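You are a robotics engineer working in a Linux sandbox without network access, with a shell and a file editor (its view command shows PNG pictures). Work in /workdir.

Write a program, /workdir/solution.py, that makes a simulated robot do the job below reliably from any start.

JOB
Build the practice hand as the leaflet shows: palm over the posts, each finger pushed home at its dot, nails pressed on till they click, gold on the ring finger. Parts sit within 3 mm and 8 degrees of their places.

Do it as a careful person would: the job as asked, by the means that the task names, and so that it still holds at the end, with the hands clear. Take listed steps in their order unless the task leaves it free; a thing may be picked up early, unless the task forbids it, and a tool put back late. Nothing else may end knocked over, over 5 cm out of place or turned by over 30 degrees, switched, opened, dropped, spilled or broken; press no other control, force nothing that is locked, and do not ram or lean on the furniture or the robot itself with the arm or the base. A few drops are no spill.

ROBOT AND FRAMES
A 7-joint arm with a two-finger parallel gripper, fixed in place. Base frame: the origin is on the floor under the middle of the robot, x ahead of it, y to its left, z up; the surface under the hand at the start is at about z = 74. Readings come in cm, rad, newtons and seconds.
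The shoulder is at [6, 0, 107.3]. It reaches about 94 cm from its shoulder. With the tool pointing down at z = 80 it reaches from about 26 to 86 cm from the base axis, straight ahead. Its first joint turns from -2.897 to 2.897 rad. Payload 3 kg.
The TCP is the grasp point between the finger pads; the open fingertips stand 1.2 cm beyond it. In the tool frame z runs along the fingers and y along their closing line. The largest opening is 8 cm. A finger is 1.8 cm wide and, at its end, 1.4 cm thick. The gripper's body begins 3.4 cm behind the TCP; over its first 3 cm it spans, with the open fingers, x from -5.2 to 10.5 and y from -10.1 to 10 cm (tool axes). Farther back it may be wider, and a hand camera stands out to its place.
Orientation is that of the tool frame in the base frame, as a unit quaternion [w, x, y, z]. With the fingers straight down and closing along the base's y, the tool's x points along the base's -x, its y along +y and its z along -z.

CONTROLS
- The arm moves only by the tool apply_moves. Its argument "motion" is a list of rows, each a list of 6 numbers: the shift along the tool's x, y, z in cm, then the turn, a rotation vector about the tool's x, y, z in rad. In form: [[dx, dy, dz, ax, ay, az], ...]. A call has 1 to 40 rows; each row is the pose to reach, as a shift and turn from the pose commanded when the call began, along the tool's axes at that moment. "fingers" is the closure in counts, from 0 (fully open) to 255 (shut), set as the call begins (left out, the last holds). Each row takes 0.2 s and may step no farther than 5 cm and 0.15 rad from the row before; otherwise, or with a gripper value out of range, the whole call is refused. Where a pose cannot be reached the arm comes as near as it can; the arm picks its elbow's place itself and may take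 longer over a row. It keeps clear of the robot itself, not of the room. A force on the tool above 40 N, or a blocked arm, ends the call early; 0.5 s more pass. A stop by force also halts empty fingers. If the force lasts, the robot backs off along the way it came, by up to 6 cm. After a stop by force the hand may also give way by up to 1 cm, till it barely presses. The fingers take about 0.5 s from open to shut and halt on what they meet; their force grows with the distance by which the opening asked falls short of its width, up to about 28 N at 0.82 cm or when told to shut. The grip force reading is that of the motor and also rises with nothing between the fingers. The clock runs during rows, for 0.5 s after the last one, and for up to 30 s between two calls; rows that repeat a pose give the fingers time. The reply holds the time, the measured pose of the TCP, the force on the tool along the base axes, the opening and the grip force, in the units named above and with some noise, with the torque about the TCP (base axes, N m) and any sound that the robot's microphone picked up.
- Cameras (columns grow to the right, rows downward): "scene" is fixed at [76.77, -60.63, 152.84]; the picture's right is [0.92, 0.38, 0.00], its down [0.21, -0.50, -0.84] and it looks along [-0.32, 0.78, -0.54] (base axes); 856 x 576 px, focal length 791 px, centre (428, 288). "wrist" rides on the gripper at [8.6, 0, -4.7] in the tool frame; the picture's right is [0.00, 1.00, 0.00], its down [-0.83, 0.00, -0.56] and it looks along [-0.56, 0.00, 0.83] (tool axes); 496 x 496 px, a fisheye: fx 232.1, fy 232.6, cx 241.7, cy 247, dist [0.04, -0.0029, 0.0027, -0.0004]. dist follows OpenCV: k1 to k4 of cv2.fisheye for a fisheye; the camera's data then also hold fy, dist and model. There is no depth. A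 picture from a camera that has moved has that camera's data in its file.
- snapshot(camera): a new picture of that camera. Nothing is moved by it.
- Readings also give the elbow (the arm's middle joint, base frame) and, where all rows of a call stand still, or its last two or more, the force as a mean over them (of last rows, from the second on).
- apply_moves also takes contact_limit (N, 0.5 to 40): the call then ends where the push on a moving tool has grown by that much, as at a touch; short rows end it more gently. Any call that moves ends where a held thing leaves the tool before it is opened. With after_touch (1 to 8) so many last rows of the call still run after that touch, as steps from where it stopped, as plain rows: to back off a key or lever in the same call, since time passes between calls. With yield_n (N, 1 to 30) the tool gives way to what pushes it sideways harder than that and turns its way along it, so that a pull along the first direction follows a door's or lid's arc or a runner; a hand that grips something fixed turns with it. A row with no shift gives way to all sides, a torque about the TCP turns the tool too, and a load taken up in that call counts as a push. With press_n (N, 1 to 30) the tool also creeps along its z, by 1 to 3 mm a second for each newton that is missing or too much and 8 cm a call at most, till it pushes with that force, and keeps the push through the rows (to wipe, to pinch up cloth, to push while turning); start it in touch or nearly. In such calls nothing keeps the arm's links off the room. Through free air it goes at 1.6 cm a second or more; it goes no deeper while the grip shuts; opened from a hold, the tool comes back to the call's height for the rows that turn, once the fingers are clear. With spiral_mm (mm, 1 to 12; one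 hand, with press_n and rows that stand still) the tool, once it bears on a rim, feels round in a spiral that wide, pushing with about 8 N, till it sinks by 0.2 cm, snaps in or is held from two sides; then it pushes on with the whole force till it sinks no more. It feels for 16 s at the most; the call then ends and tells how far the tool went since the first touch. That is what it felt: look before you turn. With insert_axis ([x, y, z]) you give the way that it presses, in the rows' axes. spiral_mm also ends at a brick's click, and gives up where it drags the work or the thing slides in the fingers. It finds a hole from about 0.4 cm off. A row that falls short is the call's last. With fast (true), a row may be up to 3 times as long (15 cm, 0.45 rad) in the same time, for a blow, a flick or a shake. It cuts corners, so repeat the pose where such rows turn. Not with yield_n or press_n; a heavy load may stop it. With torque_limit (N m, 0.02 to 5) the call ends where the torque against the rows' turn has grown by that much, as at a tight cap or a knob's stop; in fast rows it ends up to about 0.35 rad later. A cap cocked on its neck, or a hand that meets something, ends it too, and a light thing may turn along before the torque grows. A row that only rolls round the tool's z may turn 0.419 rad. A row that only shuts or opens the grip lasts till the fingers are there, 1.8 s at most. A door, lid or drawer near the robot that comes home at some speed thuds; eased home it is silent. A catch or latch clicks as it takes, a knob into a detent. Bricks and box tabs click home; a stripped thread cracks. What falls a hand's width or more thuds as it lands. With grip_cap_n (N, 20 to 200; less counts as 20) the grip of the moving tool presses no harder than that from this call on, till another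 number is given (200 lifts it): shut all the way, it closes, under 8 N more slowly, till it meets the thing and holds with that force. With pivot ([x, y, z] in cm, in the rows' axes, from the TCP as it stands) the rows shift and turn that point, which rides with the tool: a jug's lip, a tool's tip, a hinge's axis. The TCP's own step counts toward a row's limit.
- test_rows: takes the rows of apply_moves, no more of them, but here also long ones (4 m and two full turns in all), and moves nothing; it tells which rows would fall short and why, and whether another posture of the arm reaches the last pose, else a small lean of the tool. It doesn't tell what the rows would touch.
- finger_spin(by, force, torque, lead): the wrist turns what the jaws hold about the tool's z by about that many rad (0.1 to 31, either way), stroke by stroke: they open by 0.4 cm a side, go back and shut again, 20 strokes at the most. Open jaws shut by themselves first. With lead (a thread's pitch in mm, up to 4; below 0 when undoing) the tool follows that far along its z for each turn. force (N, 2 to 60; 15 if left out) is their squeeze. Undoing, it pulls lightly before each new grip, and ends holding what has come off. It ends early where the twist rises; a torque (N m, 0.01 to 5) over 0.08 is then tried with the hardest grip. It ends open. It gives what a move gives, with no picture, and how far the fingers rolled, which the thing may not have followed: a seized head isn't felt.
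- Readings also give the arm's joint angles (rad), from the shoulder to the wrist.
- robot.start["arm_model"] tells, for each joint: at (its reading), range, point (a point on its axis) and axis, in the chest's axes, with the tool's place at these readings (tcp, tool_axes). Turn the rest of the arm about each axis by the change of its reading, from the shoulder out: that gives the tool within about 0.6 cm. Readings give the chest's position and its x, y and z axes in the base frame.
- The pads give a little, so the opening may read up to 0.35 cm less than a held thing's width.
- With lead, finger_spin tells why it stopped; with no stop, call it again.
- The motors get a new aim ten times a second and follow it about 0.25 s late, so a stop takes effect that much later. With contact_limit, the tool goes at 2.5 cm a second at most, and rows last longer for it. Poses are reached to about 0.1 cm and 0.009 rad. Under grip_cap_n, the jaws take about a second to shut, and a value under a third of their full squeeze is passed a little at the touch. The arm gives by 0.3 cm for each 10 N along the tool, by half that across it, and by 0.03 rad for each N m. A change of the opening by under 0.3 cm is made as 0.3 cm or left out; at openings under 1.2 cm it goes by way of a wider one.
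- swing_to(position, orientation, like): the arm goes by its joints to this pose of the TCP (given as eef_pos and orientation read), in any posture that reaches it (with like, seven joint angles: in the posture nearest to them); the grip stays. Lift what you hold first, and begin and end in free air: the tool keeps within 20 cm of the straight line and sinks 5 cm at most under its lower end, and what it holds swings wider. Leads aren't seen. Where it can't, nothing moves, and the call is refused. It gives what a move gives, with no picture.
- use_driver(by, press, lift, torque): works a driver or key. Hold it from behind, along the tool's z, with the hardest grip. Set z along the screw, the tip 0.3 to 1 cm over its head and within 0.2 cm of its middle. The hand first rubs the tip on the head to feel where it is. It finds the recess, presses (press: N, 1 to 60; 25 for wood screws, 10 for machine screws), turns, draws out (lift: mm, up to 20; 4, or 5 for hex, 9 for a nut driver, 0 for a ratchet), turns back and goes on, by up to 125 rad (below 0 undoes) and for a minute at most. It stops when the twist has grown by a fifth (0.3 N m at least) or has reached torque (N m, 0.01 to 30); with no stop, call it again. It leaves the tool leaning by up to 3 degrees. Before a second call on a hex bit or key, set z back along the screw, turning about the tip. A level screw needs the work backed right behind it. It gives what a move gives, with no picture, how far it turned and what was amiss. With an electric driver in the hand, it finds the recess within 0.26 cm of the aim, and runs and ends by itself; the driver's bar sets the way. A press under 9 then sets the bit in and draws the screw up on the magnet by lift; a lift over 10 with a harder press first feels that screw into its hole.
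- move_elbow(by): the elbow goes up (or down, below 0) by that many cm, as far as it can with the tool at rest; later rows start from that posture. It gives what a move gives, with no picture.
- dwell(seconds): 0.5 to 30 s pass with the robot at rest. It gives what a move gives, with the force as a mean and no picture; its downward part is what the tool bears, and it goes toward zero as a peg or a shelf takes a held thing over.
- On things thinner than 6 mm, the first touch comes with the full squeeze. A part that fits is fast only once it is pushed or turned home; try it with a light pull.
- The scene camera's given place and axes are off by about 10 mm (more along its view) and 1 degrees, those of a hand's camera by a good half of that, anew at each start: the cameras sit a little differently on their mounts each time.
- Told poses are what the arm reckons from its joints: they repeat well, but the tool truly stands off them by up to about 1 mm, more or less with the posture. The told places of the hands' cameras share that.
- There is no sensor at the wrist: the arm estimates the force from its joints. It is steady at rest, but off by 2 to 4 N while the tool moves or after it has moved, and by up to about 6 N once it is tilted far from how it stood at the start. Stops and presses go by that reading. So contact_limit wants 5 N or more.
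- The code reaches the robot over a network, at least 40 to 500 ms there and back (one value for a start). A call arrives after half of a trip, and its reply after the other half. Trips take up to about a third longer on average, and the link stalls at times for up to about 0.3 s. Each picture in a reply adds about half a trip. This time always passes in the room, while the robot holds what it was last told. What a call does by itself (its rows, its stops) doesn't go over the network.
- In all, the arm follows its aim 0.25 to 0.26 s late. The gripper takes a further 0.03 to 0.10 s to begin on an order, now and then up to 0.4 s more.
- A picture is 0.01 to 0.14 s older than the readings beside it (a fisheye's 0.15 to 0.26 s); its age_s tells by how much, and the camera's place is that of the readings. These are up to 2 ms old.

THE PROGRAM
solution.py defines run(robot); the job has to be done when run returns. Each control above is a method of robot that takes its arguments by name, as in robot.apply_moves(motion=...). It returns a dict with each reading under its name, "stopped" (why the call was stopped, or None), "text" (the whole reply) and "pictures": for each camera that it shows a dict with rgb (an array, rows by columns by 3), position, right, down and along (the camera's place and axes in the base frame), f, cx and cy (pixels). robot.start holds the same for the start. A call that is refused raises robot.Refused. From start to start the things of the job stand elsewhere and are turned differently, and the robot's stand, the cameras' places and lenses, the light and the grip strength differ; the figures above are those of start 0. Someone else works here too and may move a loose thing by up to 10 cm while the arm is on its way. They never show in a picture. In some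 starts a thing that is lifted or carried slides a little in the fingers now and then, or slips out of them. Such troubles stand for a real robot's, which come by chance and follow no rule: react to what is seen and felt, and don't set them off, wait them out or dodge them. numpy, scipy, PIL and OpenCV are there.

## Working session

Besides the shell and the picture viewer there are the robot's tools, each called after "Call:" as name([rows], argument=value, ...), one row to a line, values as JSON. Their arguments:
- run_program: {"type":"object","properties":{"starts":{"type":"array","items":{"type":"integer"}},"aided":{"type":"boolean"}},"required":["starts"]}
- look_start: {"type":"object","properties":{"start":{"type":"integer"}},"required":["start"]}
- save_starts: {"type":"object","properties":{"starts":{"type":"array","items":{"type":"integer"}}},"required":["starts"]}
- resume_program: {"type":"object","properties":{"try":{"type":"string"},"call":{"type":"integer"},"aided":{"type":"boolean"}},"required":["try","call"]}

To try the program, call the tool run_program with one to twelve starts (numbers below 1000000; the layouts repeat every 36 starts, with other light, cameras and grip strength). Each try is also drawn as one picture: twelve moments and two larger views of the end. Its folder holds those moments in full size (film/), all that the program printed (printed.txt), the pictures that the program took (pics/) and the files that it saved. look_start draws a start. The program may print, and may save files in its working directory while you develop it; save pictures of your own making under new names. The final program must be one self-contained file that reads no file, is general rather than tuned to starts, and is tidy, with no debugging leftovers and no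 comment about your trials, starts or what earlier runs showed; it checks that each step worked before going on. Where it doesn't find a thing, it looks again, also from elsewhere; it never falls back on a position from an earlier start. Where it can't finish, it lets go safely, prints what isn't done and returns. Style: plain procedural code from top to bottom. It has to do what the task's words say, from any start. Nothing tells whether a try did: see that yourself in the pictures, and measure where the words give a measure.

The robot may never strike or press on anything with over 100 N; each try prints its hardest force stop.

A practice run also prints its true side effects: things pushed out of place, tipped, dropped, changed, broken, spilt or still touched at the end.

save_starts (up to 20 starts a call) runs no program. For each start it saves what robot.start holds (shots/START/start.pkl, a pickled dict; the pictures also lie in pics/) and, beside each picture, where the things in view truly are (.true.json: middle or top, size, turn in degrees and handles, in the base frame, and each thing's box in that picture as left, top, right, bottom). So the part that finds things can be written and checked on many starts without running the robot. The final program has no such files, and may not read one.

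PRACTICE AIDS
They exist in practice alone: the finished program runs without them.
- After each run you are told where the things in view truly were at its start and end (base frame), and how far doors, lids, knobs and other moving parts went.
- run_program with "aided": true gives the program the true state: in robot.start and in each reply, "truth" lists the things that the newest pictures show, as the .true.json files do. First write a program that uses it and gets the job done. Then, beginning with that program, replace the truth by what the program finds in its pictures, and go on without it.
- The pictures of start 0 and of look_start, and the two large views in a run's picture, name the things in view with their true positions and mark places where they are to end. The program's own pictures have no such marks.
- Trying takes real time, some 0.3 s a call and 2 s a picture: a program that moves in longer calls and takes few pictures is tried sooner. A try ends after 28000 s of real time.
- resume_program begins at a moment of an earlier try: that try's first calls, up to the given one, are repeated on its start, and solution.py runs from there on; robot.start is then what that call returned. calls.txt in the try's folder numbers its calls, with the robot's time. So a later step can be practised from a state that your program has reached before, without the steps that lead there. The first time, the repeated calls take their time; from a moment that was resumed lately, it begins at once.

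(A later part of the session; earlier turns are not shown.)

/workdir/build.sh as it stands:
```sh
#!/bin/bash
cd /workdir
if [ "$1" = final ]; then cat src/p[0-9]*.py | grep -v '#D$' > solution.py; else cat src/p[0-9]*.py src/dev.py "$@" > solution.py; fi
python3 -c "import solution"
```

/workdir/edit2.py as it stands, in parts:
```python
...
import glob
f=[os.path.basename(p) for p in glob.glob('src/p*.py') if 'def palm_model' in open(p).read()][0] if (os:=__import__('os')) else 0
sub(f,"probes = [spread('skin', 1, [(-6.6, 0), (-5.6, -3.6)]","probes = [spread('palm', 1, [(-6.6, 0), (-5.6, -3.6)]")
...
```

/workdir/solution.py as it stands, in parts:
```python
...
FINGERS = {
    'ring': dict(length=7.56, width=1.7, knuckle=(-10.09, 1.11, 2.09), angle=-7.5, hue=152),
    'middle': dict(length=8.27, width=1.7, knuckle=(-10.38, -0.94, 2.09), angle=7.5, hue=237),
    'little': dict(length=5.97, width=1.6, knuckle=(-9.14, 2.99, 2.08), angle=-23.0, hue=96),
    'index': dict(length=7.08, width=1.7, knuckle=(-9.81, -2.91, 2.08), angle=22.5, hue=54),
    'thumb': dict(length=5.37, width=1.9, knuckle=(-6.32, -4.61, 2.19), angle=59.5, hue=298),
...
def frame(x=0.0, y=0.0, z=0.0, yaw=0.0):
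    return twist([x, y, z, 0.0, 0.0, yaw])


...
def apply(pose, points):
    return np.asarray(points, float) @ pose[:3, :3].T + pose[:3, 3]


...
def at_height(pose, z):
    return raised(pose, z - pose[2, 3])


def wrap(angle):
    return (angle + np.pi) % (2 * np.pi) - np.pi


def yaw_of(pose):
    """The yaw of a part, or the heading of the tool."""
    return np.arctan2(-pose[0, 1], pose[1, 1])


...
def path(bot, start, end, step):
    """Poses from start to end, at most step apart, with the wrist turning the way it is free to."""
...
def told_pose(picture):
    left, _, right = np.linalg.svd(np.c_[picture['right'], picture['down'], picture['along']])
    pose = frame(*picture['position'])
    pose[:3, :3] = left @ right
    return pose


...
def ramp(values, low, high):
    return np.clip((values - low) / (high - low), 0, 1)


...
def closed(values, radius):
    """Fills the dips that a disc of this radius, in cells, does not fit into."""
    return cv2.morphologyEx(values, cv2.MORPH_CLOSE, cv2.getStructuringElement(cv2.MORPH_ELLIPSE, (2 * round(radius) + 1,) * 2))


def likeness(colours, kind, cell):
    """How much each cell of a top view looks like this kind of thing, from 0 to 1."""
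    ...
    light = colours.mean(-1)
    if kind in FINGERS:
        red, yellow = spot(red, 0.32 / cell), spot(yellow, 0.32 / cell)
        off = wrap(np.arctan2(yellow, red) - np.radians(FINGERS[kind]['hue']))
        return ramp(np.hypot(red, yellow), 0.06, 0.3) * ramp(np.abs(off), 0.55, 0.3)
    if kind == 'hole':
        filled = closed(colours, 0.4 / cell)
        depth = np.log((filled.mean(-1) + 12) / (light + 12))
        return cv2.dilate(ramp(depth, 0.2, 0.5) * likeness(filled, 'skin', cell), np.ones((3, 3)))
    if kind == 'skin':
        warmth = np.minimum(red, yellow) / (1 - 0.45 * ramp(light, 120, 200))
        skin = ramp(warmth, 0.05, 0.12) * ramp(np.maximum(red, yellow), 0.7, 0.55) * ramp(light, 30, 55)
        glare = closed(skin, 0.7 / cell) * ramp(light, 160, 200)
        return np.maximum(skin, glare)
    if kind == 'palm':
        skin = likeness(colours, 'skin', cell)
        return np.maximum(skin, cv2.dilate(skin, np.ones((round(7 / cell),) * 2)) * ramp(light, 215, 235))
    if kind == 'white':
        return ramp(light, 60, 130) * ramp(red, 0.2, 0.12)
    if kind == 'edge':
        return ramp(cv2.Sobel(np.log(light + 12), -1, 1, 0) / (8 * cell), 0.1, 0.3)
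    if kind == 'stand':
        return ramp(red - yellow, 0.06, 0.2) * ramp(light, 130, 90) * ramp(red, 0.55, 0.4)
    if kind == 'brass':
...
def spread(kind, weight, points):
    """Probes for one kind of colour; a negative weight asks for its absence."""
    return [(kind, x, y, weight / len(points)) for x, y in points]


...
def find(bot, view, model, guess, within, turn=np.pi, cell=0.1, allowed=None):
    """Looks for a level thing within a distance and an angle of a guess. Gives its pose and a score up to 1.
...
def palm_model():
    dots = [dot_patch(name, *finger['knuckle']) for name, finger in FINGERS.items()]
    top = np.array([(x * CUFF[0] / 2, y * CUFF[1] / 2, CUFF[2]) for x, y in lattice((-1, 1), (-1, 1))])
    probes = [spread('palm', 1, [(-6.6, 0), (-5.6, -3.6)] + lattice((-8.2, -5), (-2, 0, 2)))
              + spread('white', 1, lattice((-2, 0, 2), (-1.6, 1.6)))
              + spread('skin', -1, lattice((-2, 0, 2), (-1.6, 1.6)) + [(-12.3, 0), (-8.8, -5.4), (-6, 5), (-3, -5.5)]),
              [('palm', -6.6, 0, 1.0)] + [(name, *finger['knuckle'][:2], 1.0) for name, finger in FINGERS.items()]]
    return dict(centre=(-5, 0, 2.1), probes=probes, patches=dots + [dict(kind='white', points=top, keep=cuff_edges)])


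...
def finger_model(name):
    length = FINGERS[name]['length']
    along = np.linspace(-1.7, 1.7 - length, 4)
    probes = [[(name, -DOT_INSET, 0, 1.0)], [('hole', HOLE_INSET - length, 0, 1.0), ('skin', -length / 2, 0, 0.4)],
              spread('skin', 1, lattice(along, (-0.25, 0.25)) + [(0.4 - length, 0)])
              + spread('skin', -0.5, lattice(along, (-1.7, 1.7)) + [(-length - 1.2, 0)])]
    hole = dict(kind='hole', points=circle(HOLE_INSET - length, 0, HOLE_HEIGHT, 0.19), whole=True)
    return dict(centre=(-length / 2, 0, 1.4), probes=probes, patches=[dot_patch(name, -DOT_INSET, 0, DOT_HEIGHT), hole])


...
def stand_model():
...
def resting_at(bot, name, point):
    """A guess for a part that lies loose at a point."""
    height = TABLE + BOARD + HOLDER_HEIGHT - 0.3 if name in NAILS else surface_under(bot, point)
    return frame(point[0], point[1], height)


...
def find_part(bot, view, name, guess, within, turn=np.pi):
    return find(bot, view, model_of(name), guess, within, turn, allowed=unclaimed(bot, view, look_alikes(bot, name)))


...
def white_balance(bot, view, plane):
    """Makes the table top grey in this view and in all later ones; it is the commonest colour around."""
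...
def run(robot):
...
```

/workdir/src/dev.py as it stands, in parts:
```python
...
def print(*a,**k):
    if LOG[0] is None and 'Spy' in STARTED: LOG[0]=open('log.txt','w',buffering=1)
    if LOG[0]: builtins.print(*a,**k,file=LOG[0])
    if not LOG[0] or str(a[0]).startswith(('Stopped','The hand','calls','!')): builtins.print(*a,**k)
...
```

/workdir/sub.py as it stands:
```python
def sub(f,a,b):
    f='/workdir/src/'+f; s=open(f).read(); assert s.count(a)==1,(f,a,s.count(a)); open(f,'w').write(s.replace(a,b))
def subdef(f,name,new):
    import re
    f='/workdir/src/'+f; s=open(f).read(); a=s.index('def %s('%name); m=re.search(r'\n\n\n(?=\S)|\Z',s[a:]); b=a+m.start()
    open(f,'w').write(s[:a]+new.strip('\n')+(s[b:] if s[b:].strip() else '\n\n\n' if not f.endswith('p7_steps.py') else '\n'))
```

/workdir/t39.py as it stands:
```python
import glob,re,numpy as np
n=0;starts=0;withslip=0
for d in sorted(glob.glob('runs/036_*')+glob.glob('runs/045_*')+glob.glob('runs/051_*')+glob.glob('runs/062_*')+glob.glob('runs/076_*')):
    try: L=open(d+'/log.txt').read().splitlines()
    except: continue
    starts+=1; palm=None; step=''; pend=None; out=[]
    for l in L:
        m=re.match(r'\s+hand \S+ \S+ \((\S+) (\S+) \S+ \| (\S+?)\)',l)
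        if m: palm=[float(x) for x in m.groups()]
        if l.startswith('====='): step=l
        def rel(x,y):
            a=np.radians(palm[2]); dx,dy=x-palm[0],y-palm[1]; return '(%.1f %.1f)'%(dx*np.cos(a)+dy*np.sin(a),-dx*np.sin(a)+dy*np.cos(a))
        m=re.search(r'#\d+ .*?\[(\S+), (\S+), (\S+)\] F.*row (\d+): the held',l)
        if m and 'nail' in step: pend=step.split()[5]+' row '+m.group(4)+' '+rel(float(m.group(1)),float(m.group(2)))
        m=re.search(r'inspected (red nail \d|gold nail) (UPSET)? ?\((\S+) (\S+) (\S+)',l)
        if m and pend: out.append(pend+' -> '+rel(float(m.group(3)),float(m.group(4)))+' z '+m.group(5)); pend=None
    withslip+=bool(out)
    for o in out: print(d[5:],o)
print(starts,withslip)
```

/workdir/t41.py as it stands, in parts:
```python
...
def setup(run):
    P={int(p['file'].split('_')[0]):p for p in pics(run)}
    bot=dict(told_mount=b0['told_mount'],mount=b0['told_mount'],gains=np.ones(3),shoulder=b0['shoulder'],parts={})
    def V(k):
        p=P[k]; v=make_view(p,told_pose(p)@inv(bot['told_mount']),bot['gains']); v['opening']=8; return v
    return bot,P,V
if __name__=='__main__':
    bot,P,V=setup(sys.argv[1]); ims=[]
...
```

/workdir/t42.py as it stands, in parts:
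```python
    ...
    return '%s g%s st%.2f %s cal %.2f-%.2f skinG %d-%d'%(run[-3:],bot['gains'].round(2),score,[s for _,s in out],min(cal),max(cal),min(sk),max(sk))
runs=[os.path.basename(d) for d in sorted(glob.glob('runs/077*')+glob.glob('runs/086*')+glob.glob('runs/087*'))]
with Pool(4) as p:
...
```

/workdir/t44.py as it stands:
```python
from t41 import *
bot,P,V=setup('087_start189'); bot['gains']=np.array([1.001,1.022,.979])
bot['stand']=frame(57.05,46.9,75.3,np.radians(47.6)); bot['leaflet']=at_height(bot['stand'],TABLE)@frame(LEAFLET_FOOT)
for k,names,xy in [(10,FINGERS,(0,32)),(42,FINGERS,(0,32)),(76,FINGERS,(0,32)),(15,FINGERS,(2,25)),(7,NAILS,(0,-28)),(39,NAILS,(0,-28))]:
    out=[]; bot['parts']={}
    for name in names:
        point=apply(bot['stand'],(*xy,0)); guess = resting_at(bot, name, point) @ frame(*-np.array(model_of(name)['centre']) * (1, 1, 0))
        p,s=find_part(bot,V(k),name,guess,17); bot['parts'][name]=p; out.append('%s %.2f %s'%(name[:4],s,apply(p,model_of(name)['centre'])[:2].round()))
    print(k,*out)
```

View /workdir/tmp/a.png

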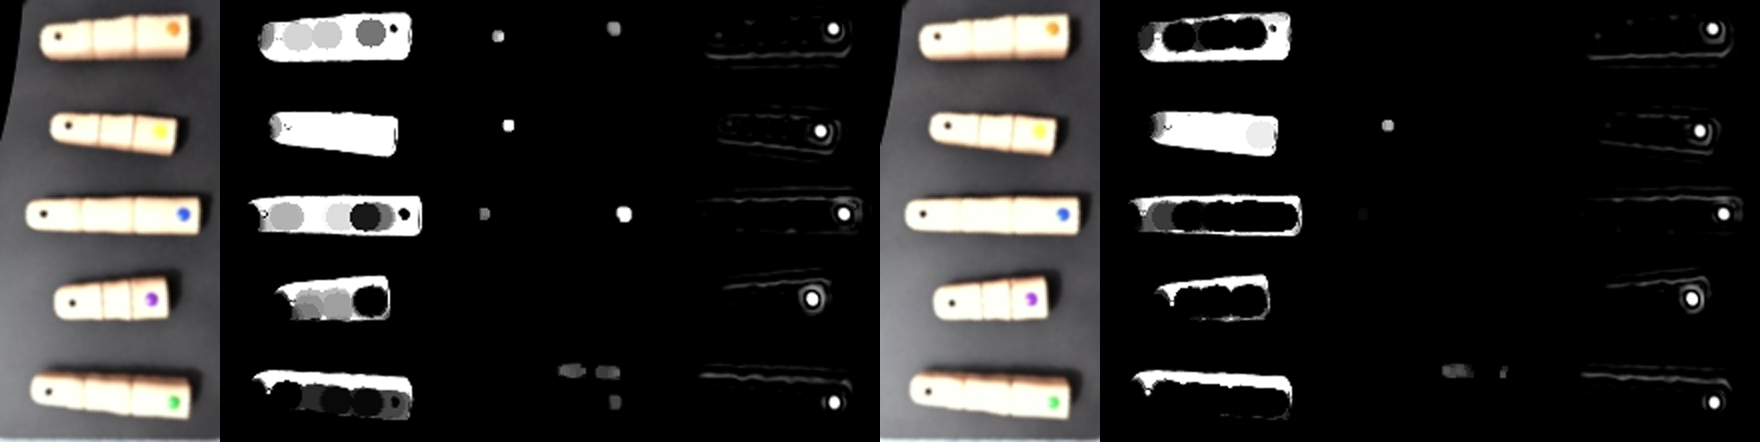

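```bash
cd /workdir && cat > edit3.py <<'E'
from sub import *
import glob,os
def where(t): return [os.path.basename(p) for p in glob.glob('src/p*.py') if t in open(p).read()][0]
def S(a,b): sub(where(a),a,b)
if __name__=='__main__':
    S("    if kind == 'palm':\n        skin","    if kind == 'skin or glare':\n        skin")
    S("""    probes = [spread('palm', 1, [(-6.6, 0), (-5.6, -3.6)]""","""    probes = [spread('skin or glare', 1, [(-6.6, 0), (-5.6, -3.6)]""")
    S("[('palm', -6.6, 0, 1.0)]","[('skin or glare', -6.6, 0, 1.0)]")
    S("likeness(filled, 'skin', cell)","likeness(filled, 'skin or glare', cell)")
    S("('skin', -length / 2, 0, 0.4)],\n              spread('skin', 1,","('skin or glare', -length / 2, 0, 0.4)],\n              spread('skin or glare', 1,")
    S("""        glare = closed(skin, 0.7 / cell) * ramp(light, 160, 200)
        return np.maximum(skin, glare)""","""        sheen = closed(skin, 0.7 / cell) * ramp(light, 160, 200)
        return np.maximum(skin, sheen)""")
E
PYTHONPATH=. python3 edit3.py && ./build.sh final && python3 t44.py | head -4 && cat > t46.py <<'E'
from tools import *
import solution as N, solution_077 as O
from t41 import setup
from multiprocessing import Pool
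def one(run):
    bot,P,V=setup(run); ks=sorted(P)
    for k in ks[1:3]:
        v=V(k); d=N.yaw_of(v['tool']); g=N.frame(*bot['shoulder'][:2],0,d)@N.frame(58,0,75.3); N.white_balance(bot,v,g)
        pose,score=N.find(bot,v,N.stand_model(),g,45,np.pi/4,0.5)
    bot['stand']=pose; bot['leaflet']=N.at_height(pose,74)@N.frame(14); point=N.apply(pose,(0,32,0))
    k=min(ks[12:22],key=lambda k:np.linalg.norm(P[k]['position']-point-[0,0,22]))
    r=[]
    for M,gain in ((O,1),(N,1),(O,1.5),(N,1.5)):
        rgb=P[k]['rgb']; P[k]['rgb']=np.clip(rgb*float(gain),0,255); v=V(k); P[k]['rgb']=rgb
        r.append([M.find_part(bot,v,f,N.resting_at(bot,f,point)@N.frame(N.FINGERS[f]['length']/2),17) for f in N.FINGERS])
    d=[max(np.linalg.norm(a[0][:2,3]-b[0][:2,3])+3*abs(N.wrap(N.yaw_of(a[0])-N.yaw_of(b[0]))) for a,b in zip(r[0],q)) for q in (r[1],r[3])]
    return '%s %s d%.2f %.2f'%(run[-3:],' '.join('%.2f'%min(s for _,s in q) for q in r),*d)
runs=[os.path.basename(d) for d in sorted(glob.glob('runs/086*')+glob.glob('runs/087*')) if '189' not in d]
with Pool(4) as p: print(*p.map(one,runs),sep=' | ')
E
python3 t46.py
```

```text
10 ring 0.71 [27. 71.] midd 0.70 [34. 65.] litt 0.87 [37. 62.] inde 0.71 [41. 59.] thum 0.81 [30. 68.]
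42 ring 0.72 [27. 71.] midd 0.68 [34. 65.] litt 0.86 [37. 62.] inde 0.70 [41. 59.] thum 0.86 [30. 68.]
76 ring 0.67 [27. 71.] midd 0.63 [34. 65.] litt 0.82 [37. 62.] inde 0.59 [41. 59.] thum 0.78 [30. 68.]
15 ring 0.61 [27. 71.] midd 0.56 [33. 66.] litt 0.77 [36. 63.] inde 0.73 [40. 60.] thum 0.74 [30. 68.]
168 0.69 0.69 0.00 0.47 d0.00 0.09 | 169 0.69 0.69 0.00 0.51 d0.00 0.03 | 170 0.84 0.84 0.00 0.25 d0.01 0.25 | 171 0.73 0.73 0.51 0.71 d0.00 0.03 | 172 0.74 0.74 0.73 0.73 d0.00 0.09 | 173 0.84 0.84 0.64 0.89 d0.00 0.04 | 174 0.86 0.86 0.81 0.81 d0.00 0.03 | 175 0.32 0.32 0.00 0.00 d0.00 11.84 | 176 0.82 0.82 0.00 0.45 d0.00 0.09 | 177 0.83 0.83 0.58 0.81 d0.00 0.05 | 178 0.91 0.91 0.23 0.87 d0.00 0.04 | 179 0.17 0.17 0.22 0.22 d0.00 25.50 | 180 0.93 0.93 0.13 0.44 d0.00 0.15 | 181 0.94 0.94 0.11 0.79 d0.00 0.09 | 182 0.93 0.93 0.92 0.92 d0.00 0.03 | 183 0.72 0.72 0.00 0.18 d0.00 8.66 | 184 0.22 0.22 0.17 0.25 d0.00 19.41 | 185 0.23 0.23 0.20 0.33 d0.00 0.08 | 186 0.78 0.78 0.00 0.33 d0.00 0.05 | 187 0.87 0.87 0.29 0.29 d0.00 20.93 | 188 0.21 0.21 0.12 0.17 d0.00 0.09 | 190 0.87 0.87 0.00 0.67 d0.00 0.05 | 191 0.42 0.42 0.00 0.00 d0.00 9.77
```

```bash
cd /workdir && ./build.sh
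```

```text
(no output)
```

Call:
run_program(starts=[189,191,183], aided=true)

```text
start 189: the program ran to its end; ended at 1138 s after 654 calls; force stops 0; side effects: none; picture: runs/088_start189/film.png
truly, at the start (base frame, cm): practice stand middle [56.5, 46.8, 76.2], turned -43.0 degrees; practice palm middle [73.0, 28.5, 75.9], turned -45.0 degrees; practice ring finger middle [26.8, 71.2, 75.4], turned -39.0 degrees; practice thumb middle [30.3, 68.2, 75.4], turned -46.0 degrees; practice middle finger middle [33.4, 65.4, 75.4], turned -42.0 degrees; practice little finger middle [36.5, 62.7, 75.4], turned -37.0 degrees; practice index finger middle [39.9, 59.6, 75.4], turned -44.0 degrees; practice nail middle [74.6, 16.0, 76.0], turned -45.0 degrees; practice nail middle [77.1, 18.5, 76.0], turned -45.0 degrees; practice nail middle [79.7, 21.1, 76.0], turned -45.0 degrees; practice nail middle [82.2, 23.6, 76.0], turned -45.0 degrees; practice nail middle [84.8, 26.1, 76.0], turned -45.0 degrees
truly, at the end (base frame, cm): practice stand middle [56.5, 46.8, 76.2], turned -43.0 degrees; practice palm middle [58.8, 49.3, 76.7], turned -43.0 degrees; practice ring finger middle [49.9, 44.0, 76.1], turned -49.0 degrees; practice thumb middle [61.1, 42.4, 76.1], turned 17.0 degrees; practice middle finger middle [51.9, 41.4, 76.1], turned -35.0 degrees; practice little finger middle [49.2, 47.4, 76.1], turned -65.0 degrees; practice index finger middle [55.0, 40.3, 76.1], turned -19.0 degrees; practice nail middle [61.8, 40.2, 76.6], turned 14.0 degrees; practice nail middle [54.0, 37.3, 76.6], turned -21.0 degrees; practice nail middle [49.7, 38.2, 76.6], turned -35.0 degrees; practice nail middle [47.3, 41.8, 76.6],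 turned -54.0 degrees; practice nail middle [46.8, 46.3, 76.6], turned -66.0 degrees; practice hand leaflet middle [69.5, 72.3, 87.3], turned -49.0 degrees; palm board middle [74.9, 26.6, 75.0], turned -45.0 degrees; finger board middle [33.4, 65.4, 74.3], turned -42.0 degrees
The hand is built.
calls 654 pics 165 sim 1137.9 real 980

start 191: the program ran to its end; ended at 1214 s after 589 calls; force stops 0; side effects: none; picture: runs/088_start191/film.png
truly, at the start (base frame, cm): practice stand middle [44.2, 51.3, 76.2], turned -45.0 degrees; practice palm middle [62.0, 35.1, 75.9], turned 148.0 degrees; practice ring finger middle [21.6, 82.2, 75.4], turned -44.0 degrees; practice thumb middle [24.7, 78.8, 75.4], turned -51.0 degrees; practice middle finger middle [27.5, 75.8, 75.4], turned -47.0 degrees; practice little finger middle [30.3, 72.8, 75.4], turned -42.0 degrees; practice index finger middle [34.8, 66.0, 75.3], turned -21.0 degrees; practice nail middle [62.6, 21.4, 76.0], turned -53.0 degrees; practice nail middle [65.4, 23.5, 76.0], turned -53.0 degrees; practice nail middle [68.3, 25.7, 76.0], turned -53.0 degrees; practice nail middle [71.1, 27.9, 76.0], turned -53.0 degrees; practice nail middle [74.0, 30.1, 76.0], turned -53.0 degrees
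truly, at the end (base frame, cm): practice stand middle [44.2, 51.3, 76.2], turned -45.0 degrees; practice palm middle [46.6, 53.7, 76.7], turned -45.0 degrees; practice ring finger middle [37.6, 48.8, 76.1], turned -52.0 degrees; practice thumb middle [48.8, 46.8, 76.1], turned 15.0 degrees; practice middle finger middle [39.4, 46.0, 76.1], turned -38.0 degrees; practice little finger middle [37.0, 52.2, 76.1], turned -68.0 degrees; practice index finger middle [42.6, 45.0, 76.1], turned -23.0 degrees; practice nail middle [49.4, 44.6, 76.6], turned 14.0 degrees; practice nail middle [41.3, 42.0, 76.6], turned -24.0 degrees; practice nail middle [37.1, 42.9, 76.6], turned -35.0 degrees; practice nail middle [34.9, 46.7, 76.6], turned -52.0 degrees; practice nail middle [34.6, 51.2, 76.6], turned -68.0 degrees; practice hand leaflet middle [58.4, 72.5, 87.3], turned -46.0 degrees; finger board middle [27.4, 75.9, 74.3], turned -47.0 degrees; palm board middle [64.3, 31.8, 75.0], turned -52.0 degrees
The hand is built.
calls 589 pics 150 sim 1213.2 real 1019

start 183: the program ran to its end; ended at 1079 s after 617 calls; force stops 0; side effects: none; picture: runs/088_start183/film.png
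truly, at the start (base frame, cm): practice stand middle [51.3, 44.2, 76.2], turned -45.0 degrees; practice palm middle [66.5, 25.2, 75.9], turned -176.0 degrees; practice ring finger middle [27.5, 73.7, 75.4], turned -44.0 degrees; practice thumb middle [30.7, 70.4, 75.4], turned -51.0 degrees; practice middle finger middle [33.6, 67.3, 75.4], turned -47.0 degrees; practice little finger middle [36.4, 64.3, 75.4], turned -42.0 degrees; practice index finger middle [39.4, 58.8, 75.4], turned 27.0 degrees; practice nail middle [68.4, 11.7, 76.0], turned -52.0 degrees; practice nail middle [71.2, 13.9, 76.0], turned -52.0 degrees; practice nail middle [74.0, 16.1, 76.0], turned -52.0 degrees; practice nail middle [76.8, 18.3, 76.0], turned -52.0 degrees; practice nail middle [79.7, 20.6, 76.0], turned -52.0 degrees; finger board middle [33.5, 67.3, 74.3], turned -47.0 degrees
truly, at the end (base frame, cm): practice stand middle [51.3, 44.2, 76.2], turned -45.0 degrees; practice palm middle [53.8, 46.6, 76.7], turned -45.0 degrees; practice ring finger middle [44.6, 41.6, 76.1], turned -53.0 degrees; practice thumb middle [55.8, 39.7, 76.1], turned 14.0 degrees; practice middle finger middle [46.5, 38.9, 76.1], turned -38.0 degrees; practice little finger middle [44.2, 45.0, 76.1], turned -68.0 degrees; practice index finger middle [49.6, 37.8, 76.1], turned -22.0 degrees; practice nail middle [56.4, 37.4, 76.6], turned 13.0 degrees; practice nail middle [48.4, 34.8, 76.6], turned -25.0 degrees; practice nail middle [44.2, 35.9, 76.6], turned -38.0 degrees; practice nail middle [41.9, 39.5, 76.6], turned -51.0 degrees; practice nail middle [41.7, 44.0, 76.6], turned -69.0 degrees; practice hand leaflet middle [66.8, 68.6, 87.3], turned -50.0 degrees; finger board middle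 [33.5, 67.3, 74.3], turned -47.0 degrees; palm board middle [70.0, 22.1, 75.0], turned -52.0 degrees
The hand is built.
calls 617 pics 154 sim 1079.0 real 919
```

```bash
cd /workdir && grep -v "^      #" runs/088_start189/log.txt | grep "=====\|skew\|TRUE\|nail on\|straight\|on finger\|seen" | sed -n '12,70p' | cut -c1-150; echo; grep "snap\|click" runs/088_start191/log.txt | cut -c1-130
```

```text
===== squaring the palm 240 479.9
   skew (0.15 0.07 0.00 | 0.3) [0.14 0.16 0.12 0.18 0.2 ]
   skew (0.00 0.02 0.00 | -0.2) [0.1  0.1  0.09 0.09 0.07]
===== the nail of the thumb 259 511.8
   nail on red nail 1 0.88 0.73 (0.07 -0.07 0.21 | -0.4)
   nail on red nail 1 0.89 0.79 (0.00 -0.01 0.09 | -2.4)
===== the nail of the index finger 321 609.2
   nail on red nail 2 0.83 0.82 (0.01 -0.06 0.23 | 0.5)
   nail on red nail 2 0.83 0.9 (-0.02 -0.04 0.11 | -0.1)
===== the nail of the middle finger 381 702.1
   nail on red nail 3 0.84 0.93 (0.05 0.00 0.22 | 0.2)
   nail on red nail 3 0.87 0.95 (0.03 0.03 0.09 | 0.2)
===== the nail of the ring finger 437 789.5
   nail on gold nail 0.75 0.99 (-0.07 -0.14 0.22 | -2.7)
   nail on gold nail 0.75 0.97 (-0.03 -0.03 0.21 | -3.6)
   nail on gold nail 0.75 0.99 (-0.02 -0.05 0.22 | -3.4)
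   nail on gold nail 0.75 0.98 (-0.01 -0.02 0.23 | -3.5)
   nail on gold nail 0.73 0.96 (-0.05 -0.05 0.09 | -3.4)
===== the nail of the little finger 556 976.8
   nail on red nail 4 0.85 0.95 (-0.08 -0.12 0.26 | 0.7)
   nail on red nail 4 0.84 0.96 (-0.02 0.04 0.24 | 0.1)
   nail on red nail 4 0.84 0.99 (-0.03 0.04 0.13 | 0.1)
===== the last check 627 1087.1
   skew (0.01 0.08 0.00 | -0.1) [0.09 0.09 0.09 0.09 0.09]
   nail on red nail 1 0.88 0.79 (-0.03 0.05 0.13 | -3.7)
   nail on red nail 2 0.84 0.87 (-0.05 -0.01 0.11 | -0.2)
   nail on red nail 3 0.84 0.89 (0.07 0.00 0.12 | 0.3)
   nail on gold nail 0.75 0.97 (-0.02 -0.07 0.11 | -3.6)
   nail on red nail 4 0.85 0.96 (-0.03 0.02 0.12 | 0.1)
TRUE palm (0.05 0.04 0.00 | -0.0)
TRUE ring (-0.04 0.03 0.00 | 1.5) nail (0.03 -0.05 0.10 | -3.5)
TRUE middle (0.08 0.07 0.00 | 0.5) nail (0.03 0.01 0.10 | 0.5)
TRUE little (-0.07 0.09 0.00 | 1.0) nail (-0.03 0.06 0.10 | 0.0)
TRUE index (-0.05 0.07 0.00 | 1.5) nail (0.03 -0.05 0.10 | -0.5)
TRUE thumb (-0.01 0.11 0.00 | 0.5) nail (0.07 0.04 0.10 | -2.5)

      #319 {} [49.2, 45.1, 78.23] F [0.9, -1.3, 14.5] w 0.0 None snap
      #390 {} [41.44, 42.45, 78.19] F [-1.4, -0.4, 25.0] w 0.0 None snap
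      #448 {} [37.31, 43.34, 78.1] F [0.8, 0.3, 17.8] w 0.0 None snap
      #502 {} [35.12, 46.97, 78.24] F [-1.8, -1.8, 14.3] w 0.0 None snap
      #556 {} [34.89, 51.35, 78.27] F [1.5, 0.5, 12.9] w 0.0 None snap
```

```bash
cd /workdir && cp -r src src_v88 && python3 t39.py; diff <(cat src_v77/p[0-9]*.py) <(cat src_rake/p[0-9]*.py) | grep -v '#D$' | cut -c1-170
```

```text
036_start39 index row 8 (-16.3 -12.1) -> (-19.4 -6.0) z 75.66
036_start44 thumb row 7 (-11.3 -27.0) -> (-8.5 -29.2) z 75.10
045_start101 ring row 13 (-13.8 -11.8) -> (-17.9 -15.4) z 74.50
045_start101 ring row 7 (-14.4 -18.9) -> (-19.3 -16.1) z 74.29
051_start111 index row 10 (-15.0 -18.8) -> (-10.2 -15.5) z 74.31
051_start115 thumb row 20 (-13.8 -23.4) -> (-10.5 -20.7) z 74.34
051_start127 index row 14 (-15.1 -7.4) -> (-14.8 -12.0) z 75.80
051_start130 ring row 14 (-12.5 -8.6) -> (-4.9 -12.8) z 75.60
062_start140 middle row 17 (-16.7 -4.6) -> (-12.0 -8.0) z 75.80
062_start143 little row 9 (-5.8 -17.4) -> (5.5 -15.3) z 74.27
076_start147 index row 16 (-15.1 -5.9) -> (-13.8 -7.2) z 75.80
50 10
810c810
<     kin = NAILS if name in NAILS else ['palm']
---
>     kin = [other for other in NAILS if other.split()[0] == name.split()[0]] if name in NAILS else ['palm']
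948c948
< def inspect(bot, name):
---
> def inspect(bot, name, rolls):
951c951
<     views = [look_at(bot, (guess @ centre)[:3, 3], 17 if name == 'palm' else 13, 0.2, roll) for roll in (-0.3, 0.3)]
---
>     views = [look_at(bot, (guess @ centre)[:3, 3], 17 if name == 'palm' else 13, 0.2, roll) for roll in rolls]
970,971c970,971
<     """Measures a part where it was last known to be, and searches for it if it is not there."""
<     near = None
---
>     """Measures a part where it was last known to be, from more sides if the hand may hide it, or else searches for it."""
>     near, sides = None, [(-0.3, 0.3), (0.55, 0.05), (-0.05, -0.55)]
974,975d973
<             if inspect(bot, name):
<                 return bot['parts'][name]
976a975,976
>             if any(inspect(bot, name, rolls) for rolls in (sides if name in NAILS and on_stand(bot, near) else sides[:1])):
>                 return bot['parts'][name]
1411a1412,1444
> def gap_at(bot, point):
>     """The middle line of the gap between two fingers that is nearest to a point, beginning at their roots."""
>     seats = [bot['parts']['palm'] @ seat_of(finger) for finger in NAILS.values()]
>     gaps = [first @ twist(0.5 * untwist(inv(first) @ second)) for first, second in zip(seats, seats[1:])]
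>     return min(gaps, key=lambda gap: abs(apply(inv(gap), point)[1]))
> 
> 
> def between_fingers(bot, point):
>     along, across, _ = apply(inv(gap_at(bot, point)), point)
>     return -7.5 < along < 0 and abs(across) < 2.5
> 
> 
> def rake(bot, name):
>     """Draws a nail out from between two fingers with one jaw, which spreads them and gets behind the nail or bears on it."""
>     middle = apply(bot['parts'][name], model_of(name)['centre'])
>     gap = gap_at(bot, middle)
>     x, y, z = apply(inv(gap), middle)
>     inner, stroke, height = np.clip(-2.9, x, x + 2.4), min(x + 8.5, 5.0), max(1.35, z + 0.8)
>     lane = np.array([(inner - 2.0, 0.3 * y, height), (inner, 0.3 * y, height), (inner - stroke, 0.7 * y, height)])
>     side, opening = max(lattice((-1, 1), range(3, 9)), key=lambda way: room_at(
>         bot, name, apply(gap, lane + (0, way[0] * (way[1] + JAW[1]), 0))).min())
>     entry, start, end = (gap @ tips_at(point + (0, side * (opening + JAW[1]) / 2, 0), 0) for point in lane)
>     travel(bot, raised(entry, 2.0), fingers=counts(opening))
>     if nudge(bot, entry, 6, 0.2) < 0.2:
>         nudge(bot, start, 6, 0.15)
>     feel(bot, raised(bot['aim'], 0.25 - height), 5)
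>     move(bot, at_height(end, bot['aim'][2, 3]), step=0.15)
>     go(bot, raised(bot['aim'], 3.0), step=0.5)
>     bot['parts'][name], bot['blocked'] = frame(*-0.6 * stroke * gap[:3, 0]) @ bot['parts'][name], []
> 
> 
1425c1458,1460
<     lane = free_lane(bot, name) if lift_for(bot, name, grip) > 0.3 or len(bot['blocked']) > 2 else None
---
>     cramped = lift_for(bot, name, grip) > 0.3 or len(bot['blocked']) > 2
>     lane = free_lane(bot, name) if cramped else None
1427a1463,1464
>     elif cramped and bot['blocked'] and between_fingers(bot, apply(level, model['centre'])):
>         rake(bot, name)
1697c1734
<     pose, score = find(bot, views[0], model, bed, 0.8, 0.6)
---
>     pose, score = find(bot, views[0], model, bed, 1.1, 0.6)
1700c1737
<     if score < 0.3 or share < 0.5 or pin_shows(bot, views, name, pose):
---
>     if score < 0.3 or share < 0.5 or pose[2, 3] < bed[2, 3] - 0.35 or pin_shows(bot, views, name, pose):
1789c1826
<     if name in bot['parts'] and norm(offset(bot['parts'][name], bed_on_hand(bot, name))[:2]) < 1.0 and nail_on(bot, name):
---
>     if name in bot['parts'] and norm(offset(bot['parts'][name], bed_on_hand(bot, name))[:2]) < 1.3 and nail_on(bot, name):
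1852c1889
<             insist(bot, steps[0][1], *steps[0][2], tries=32)
---
>             insist(bot, steps[0][1], *steps[0][2], tries=48)
```

```bash
cd /workdir && PYTHONPATH=. python3 -c "
from edit3 import S
S('tries=32','tries=48')" && ./build.sh
```

```text
(no output)
```

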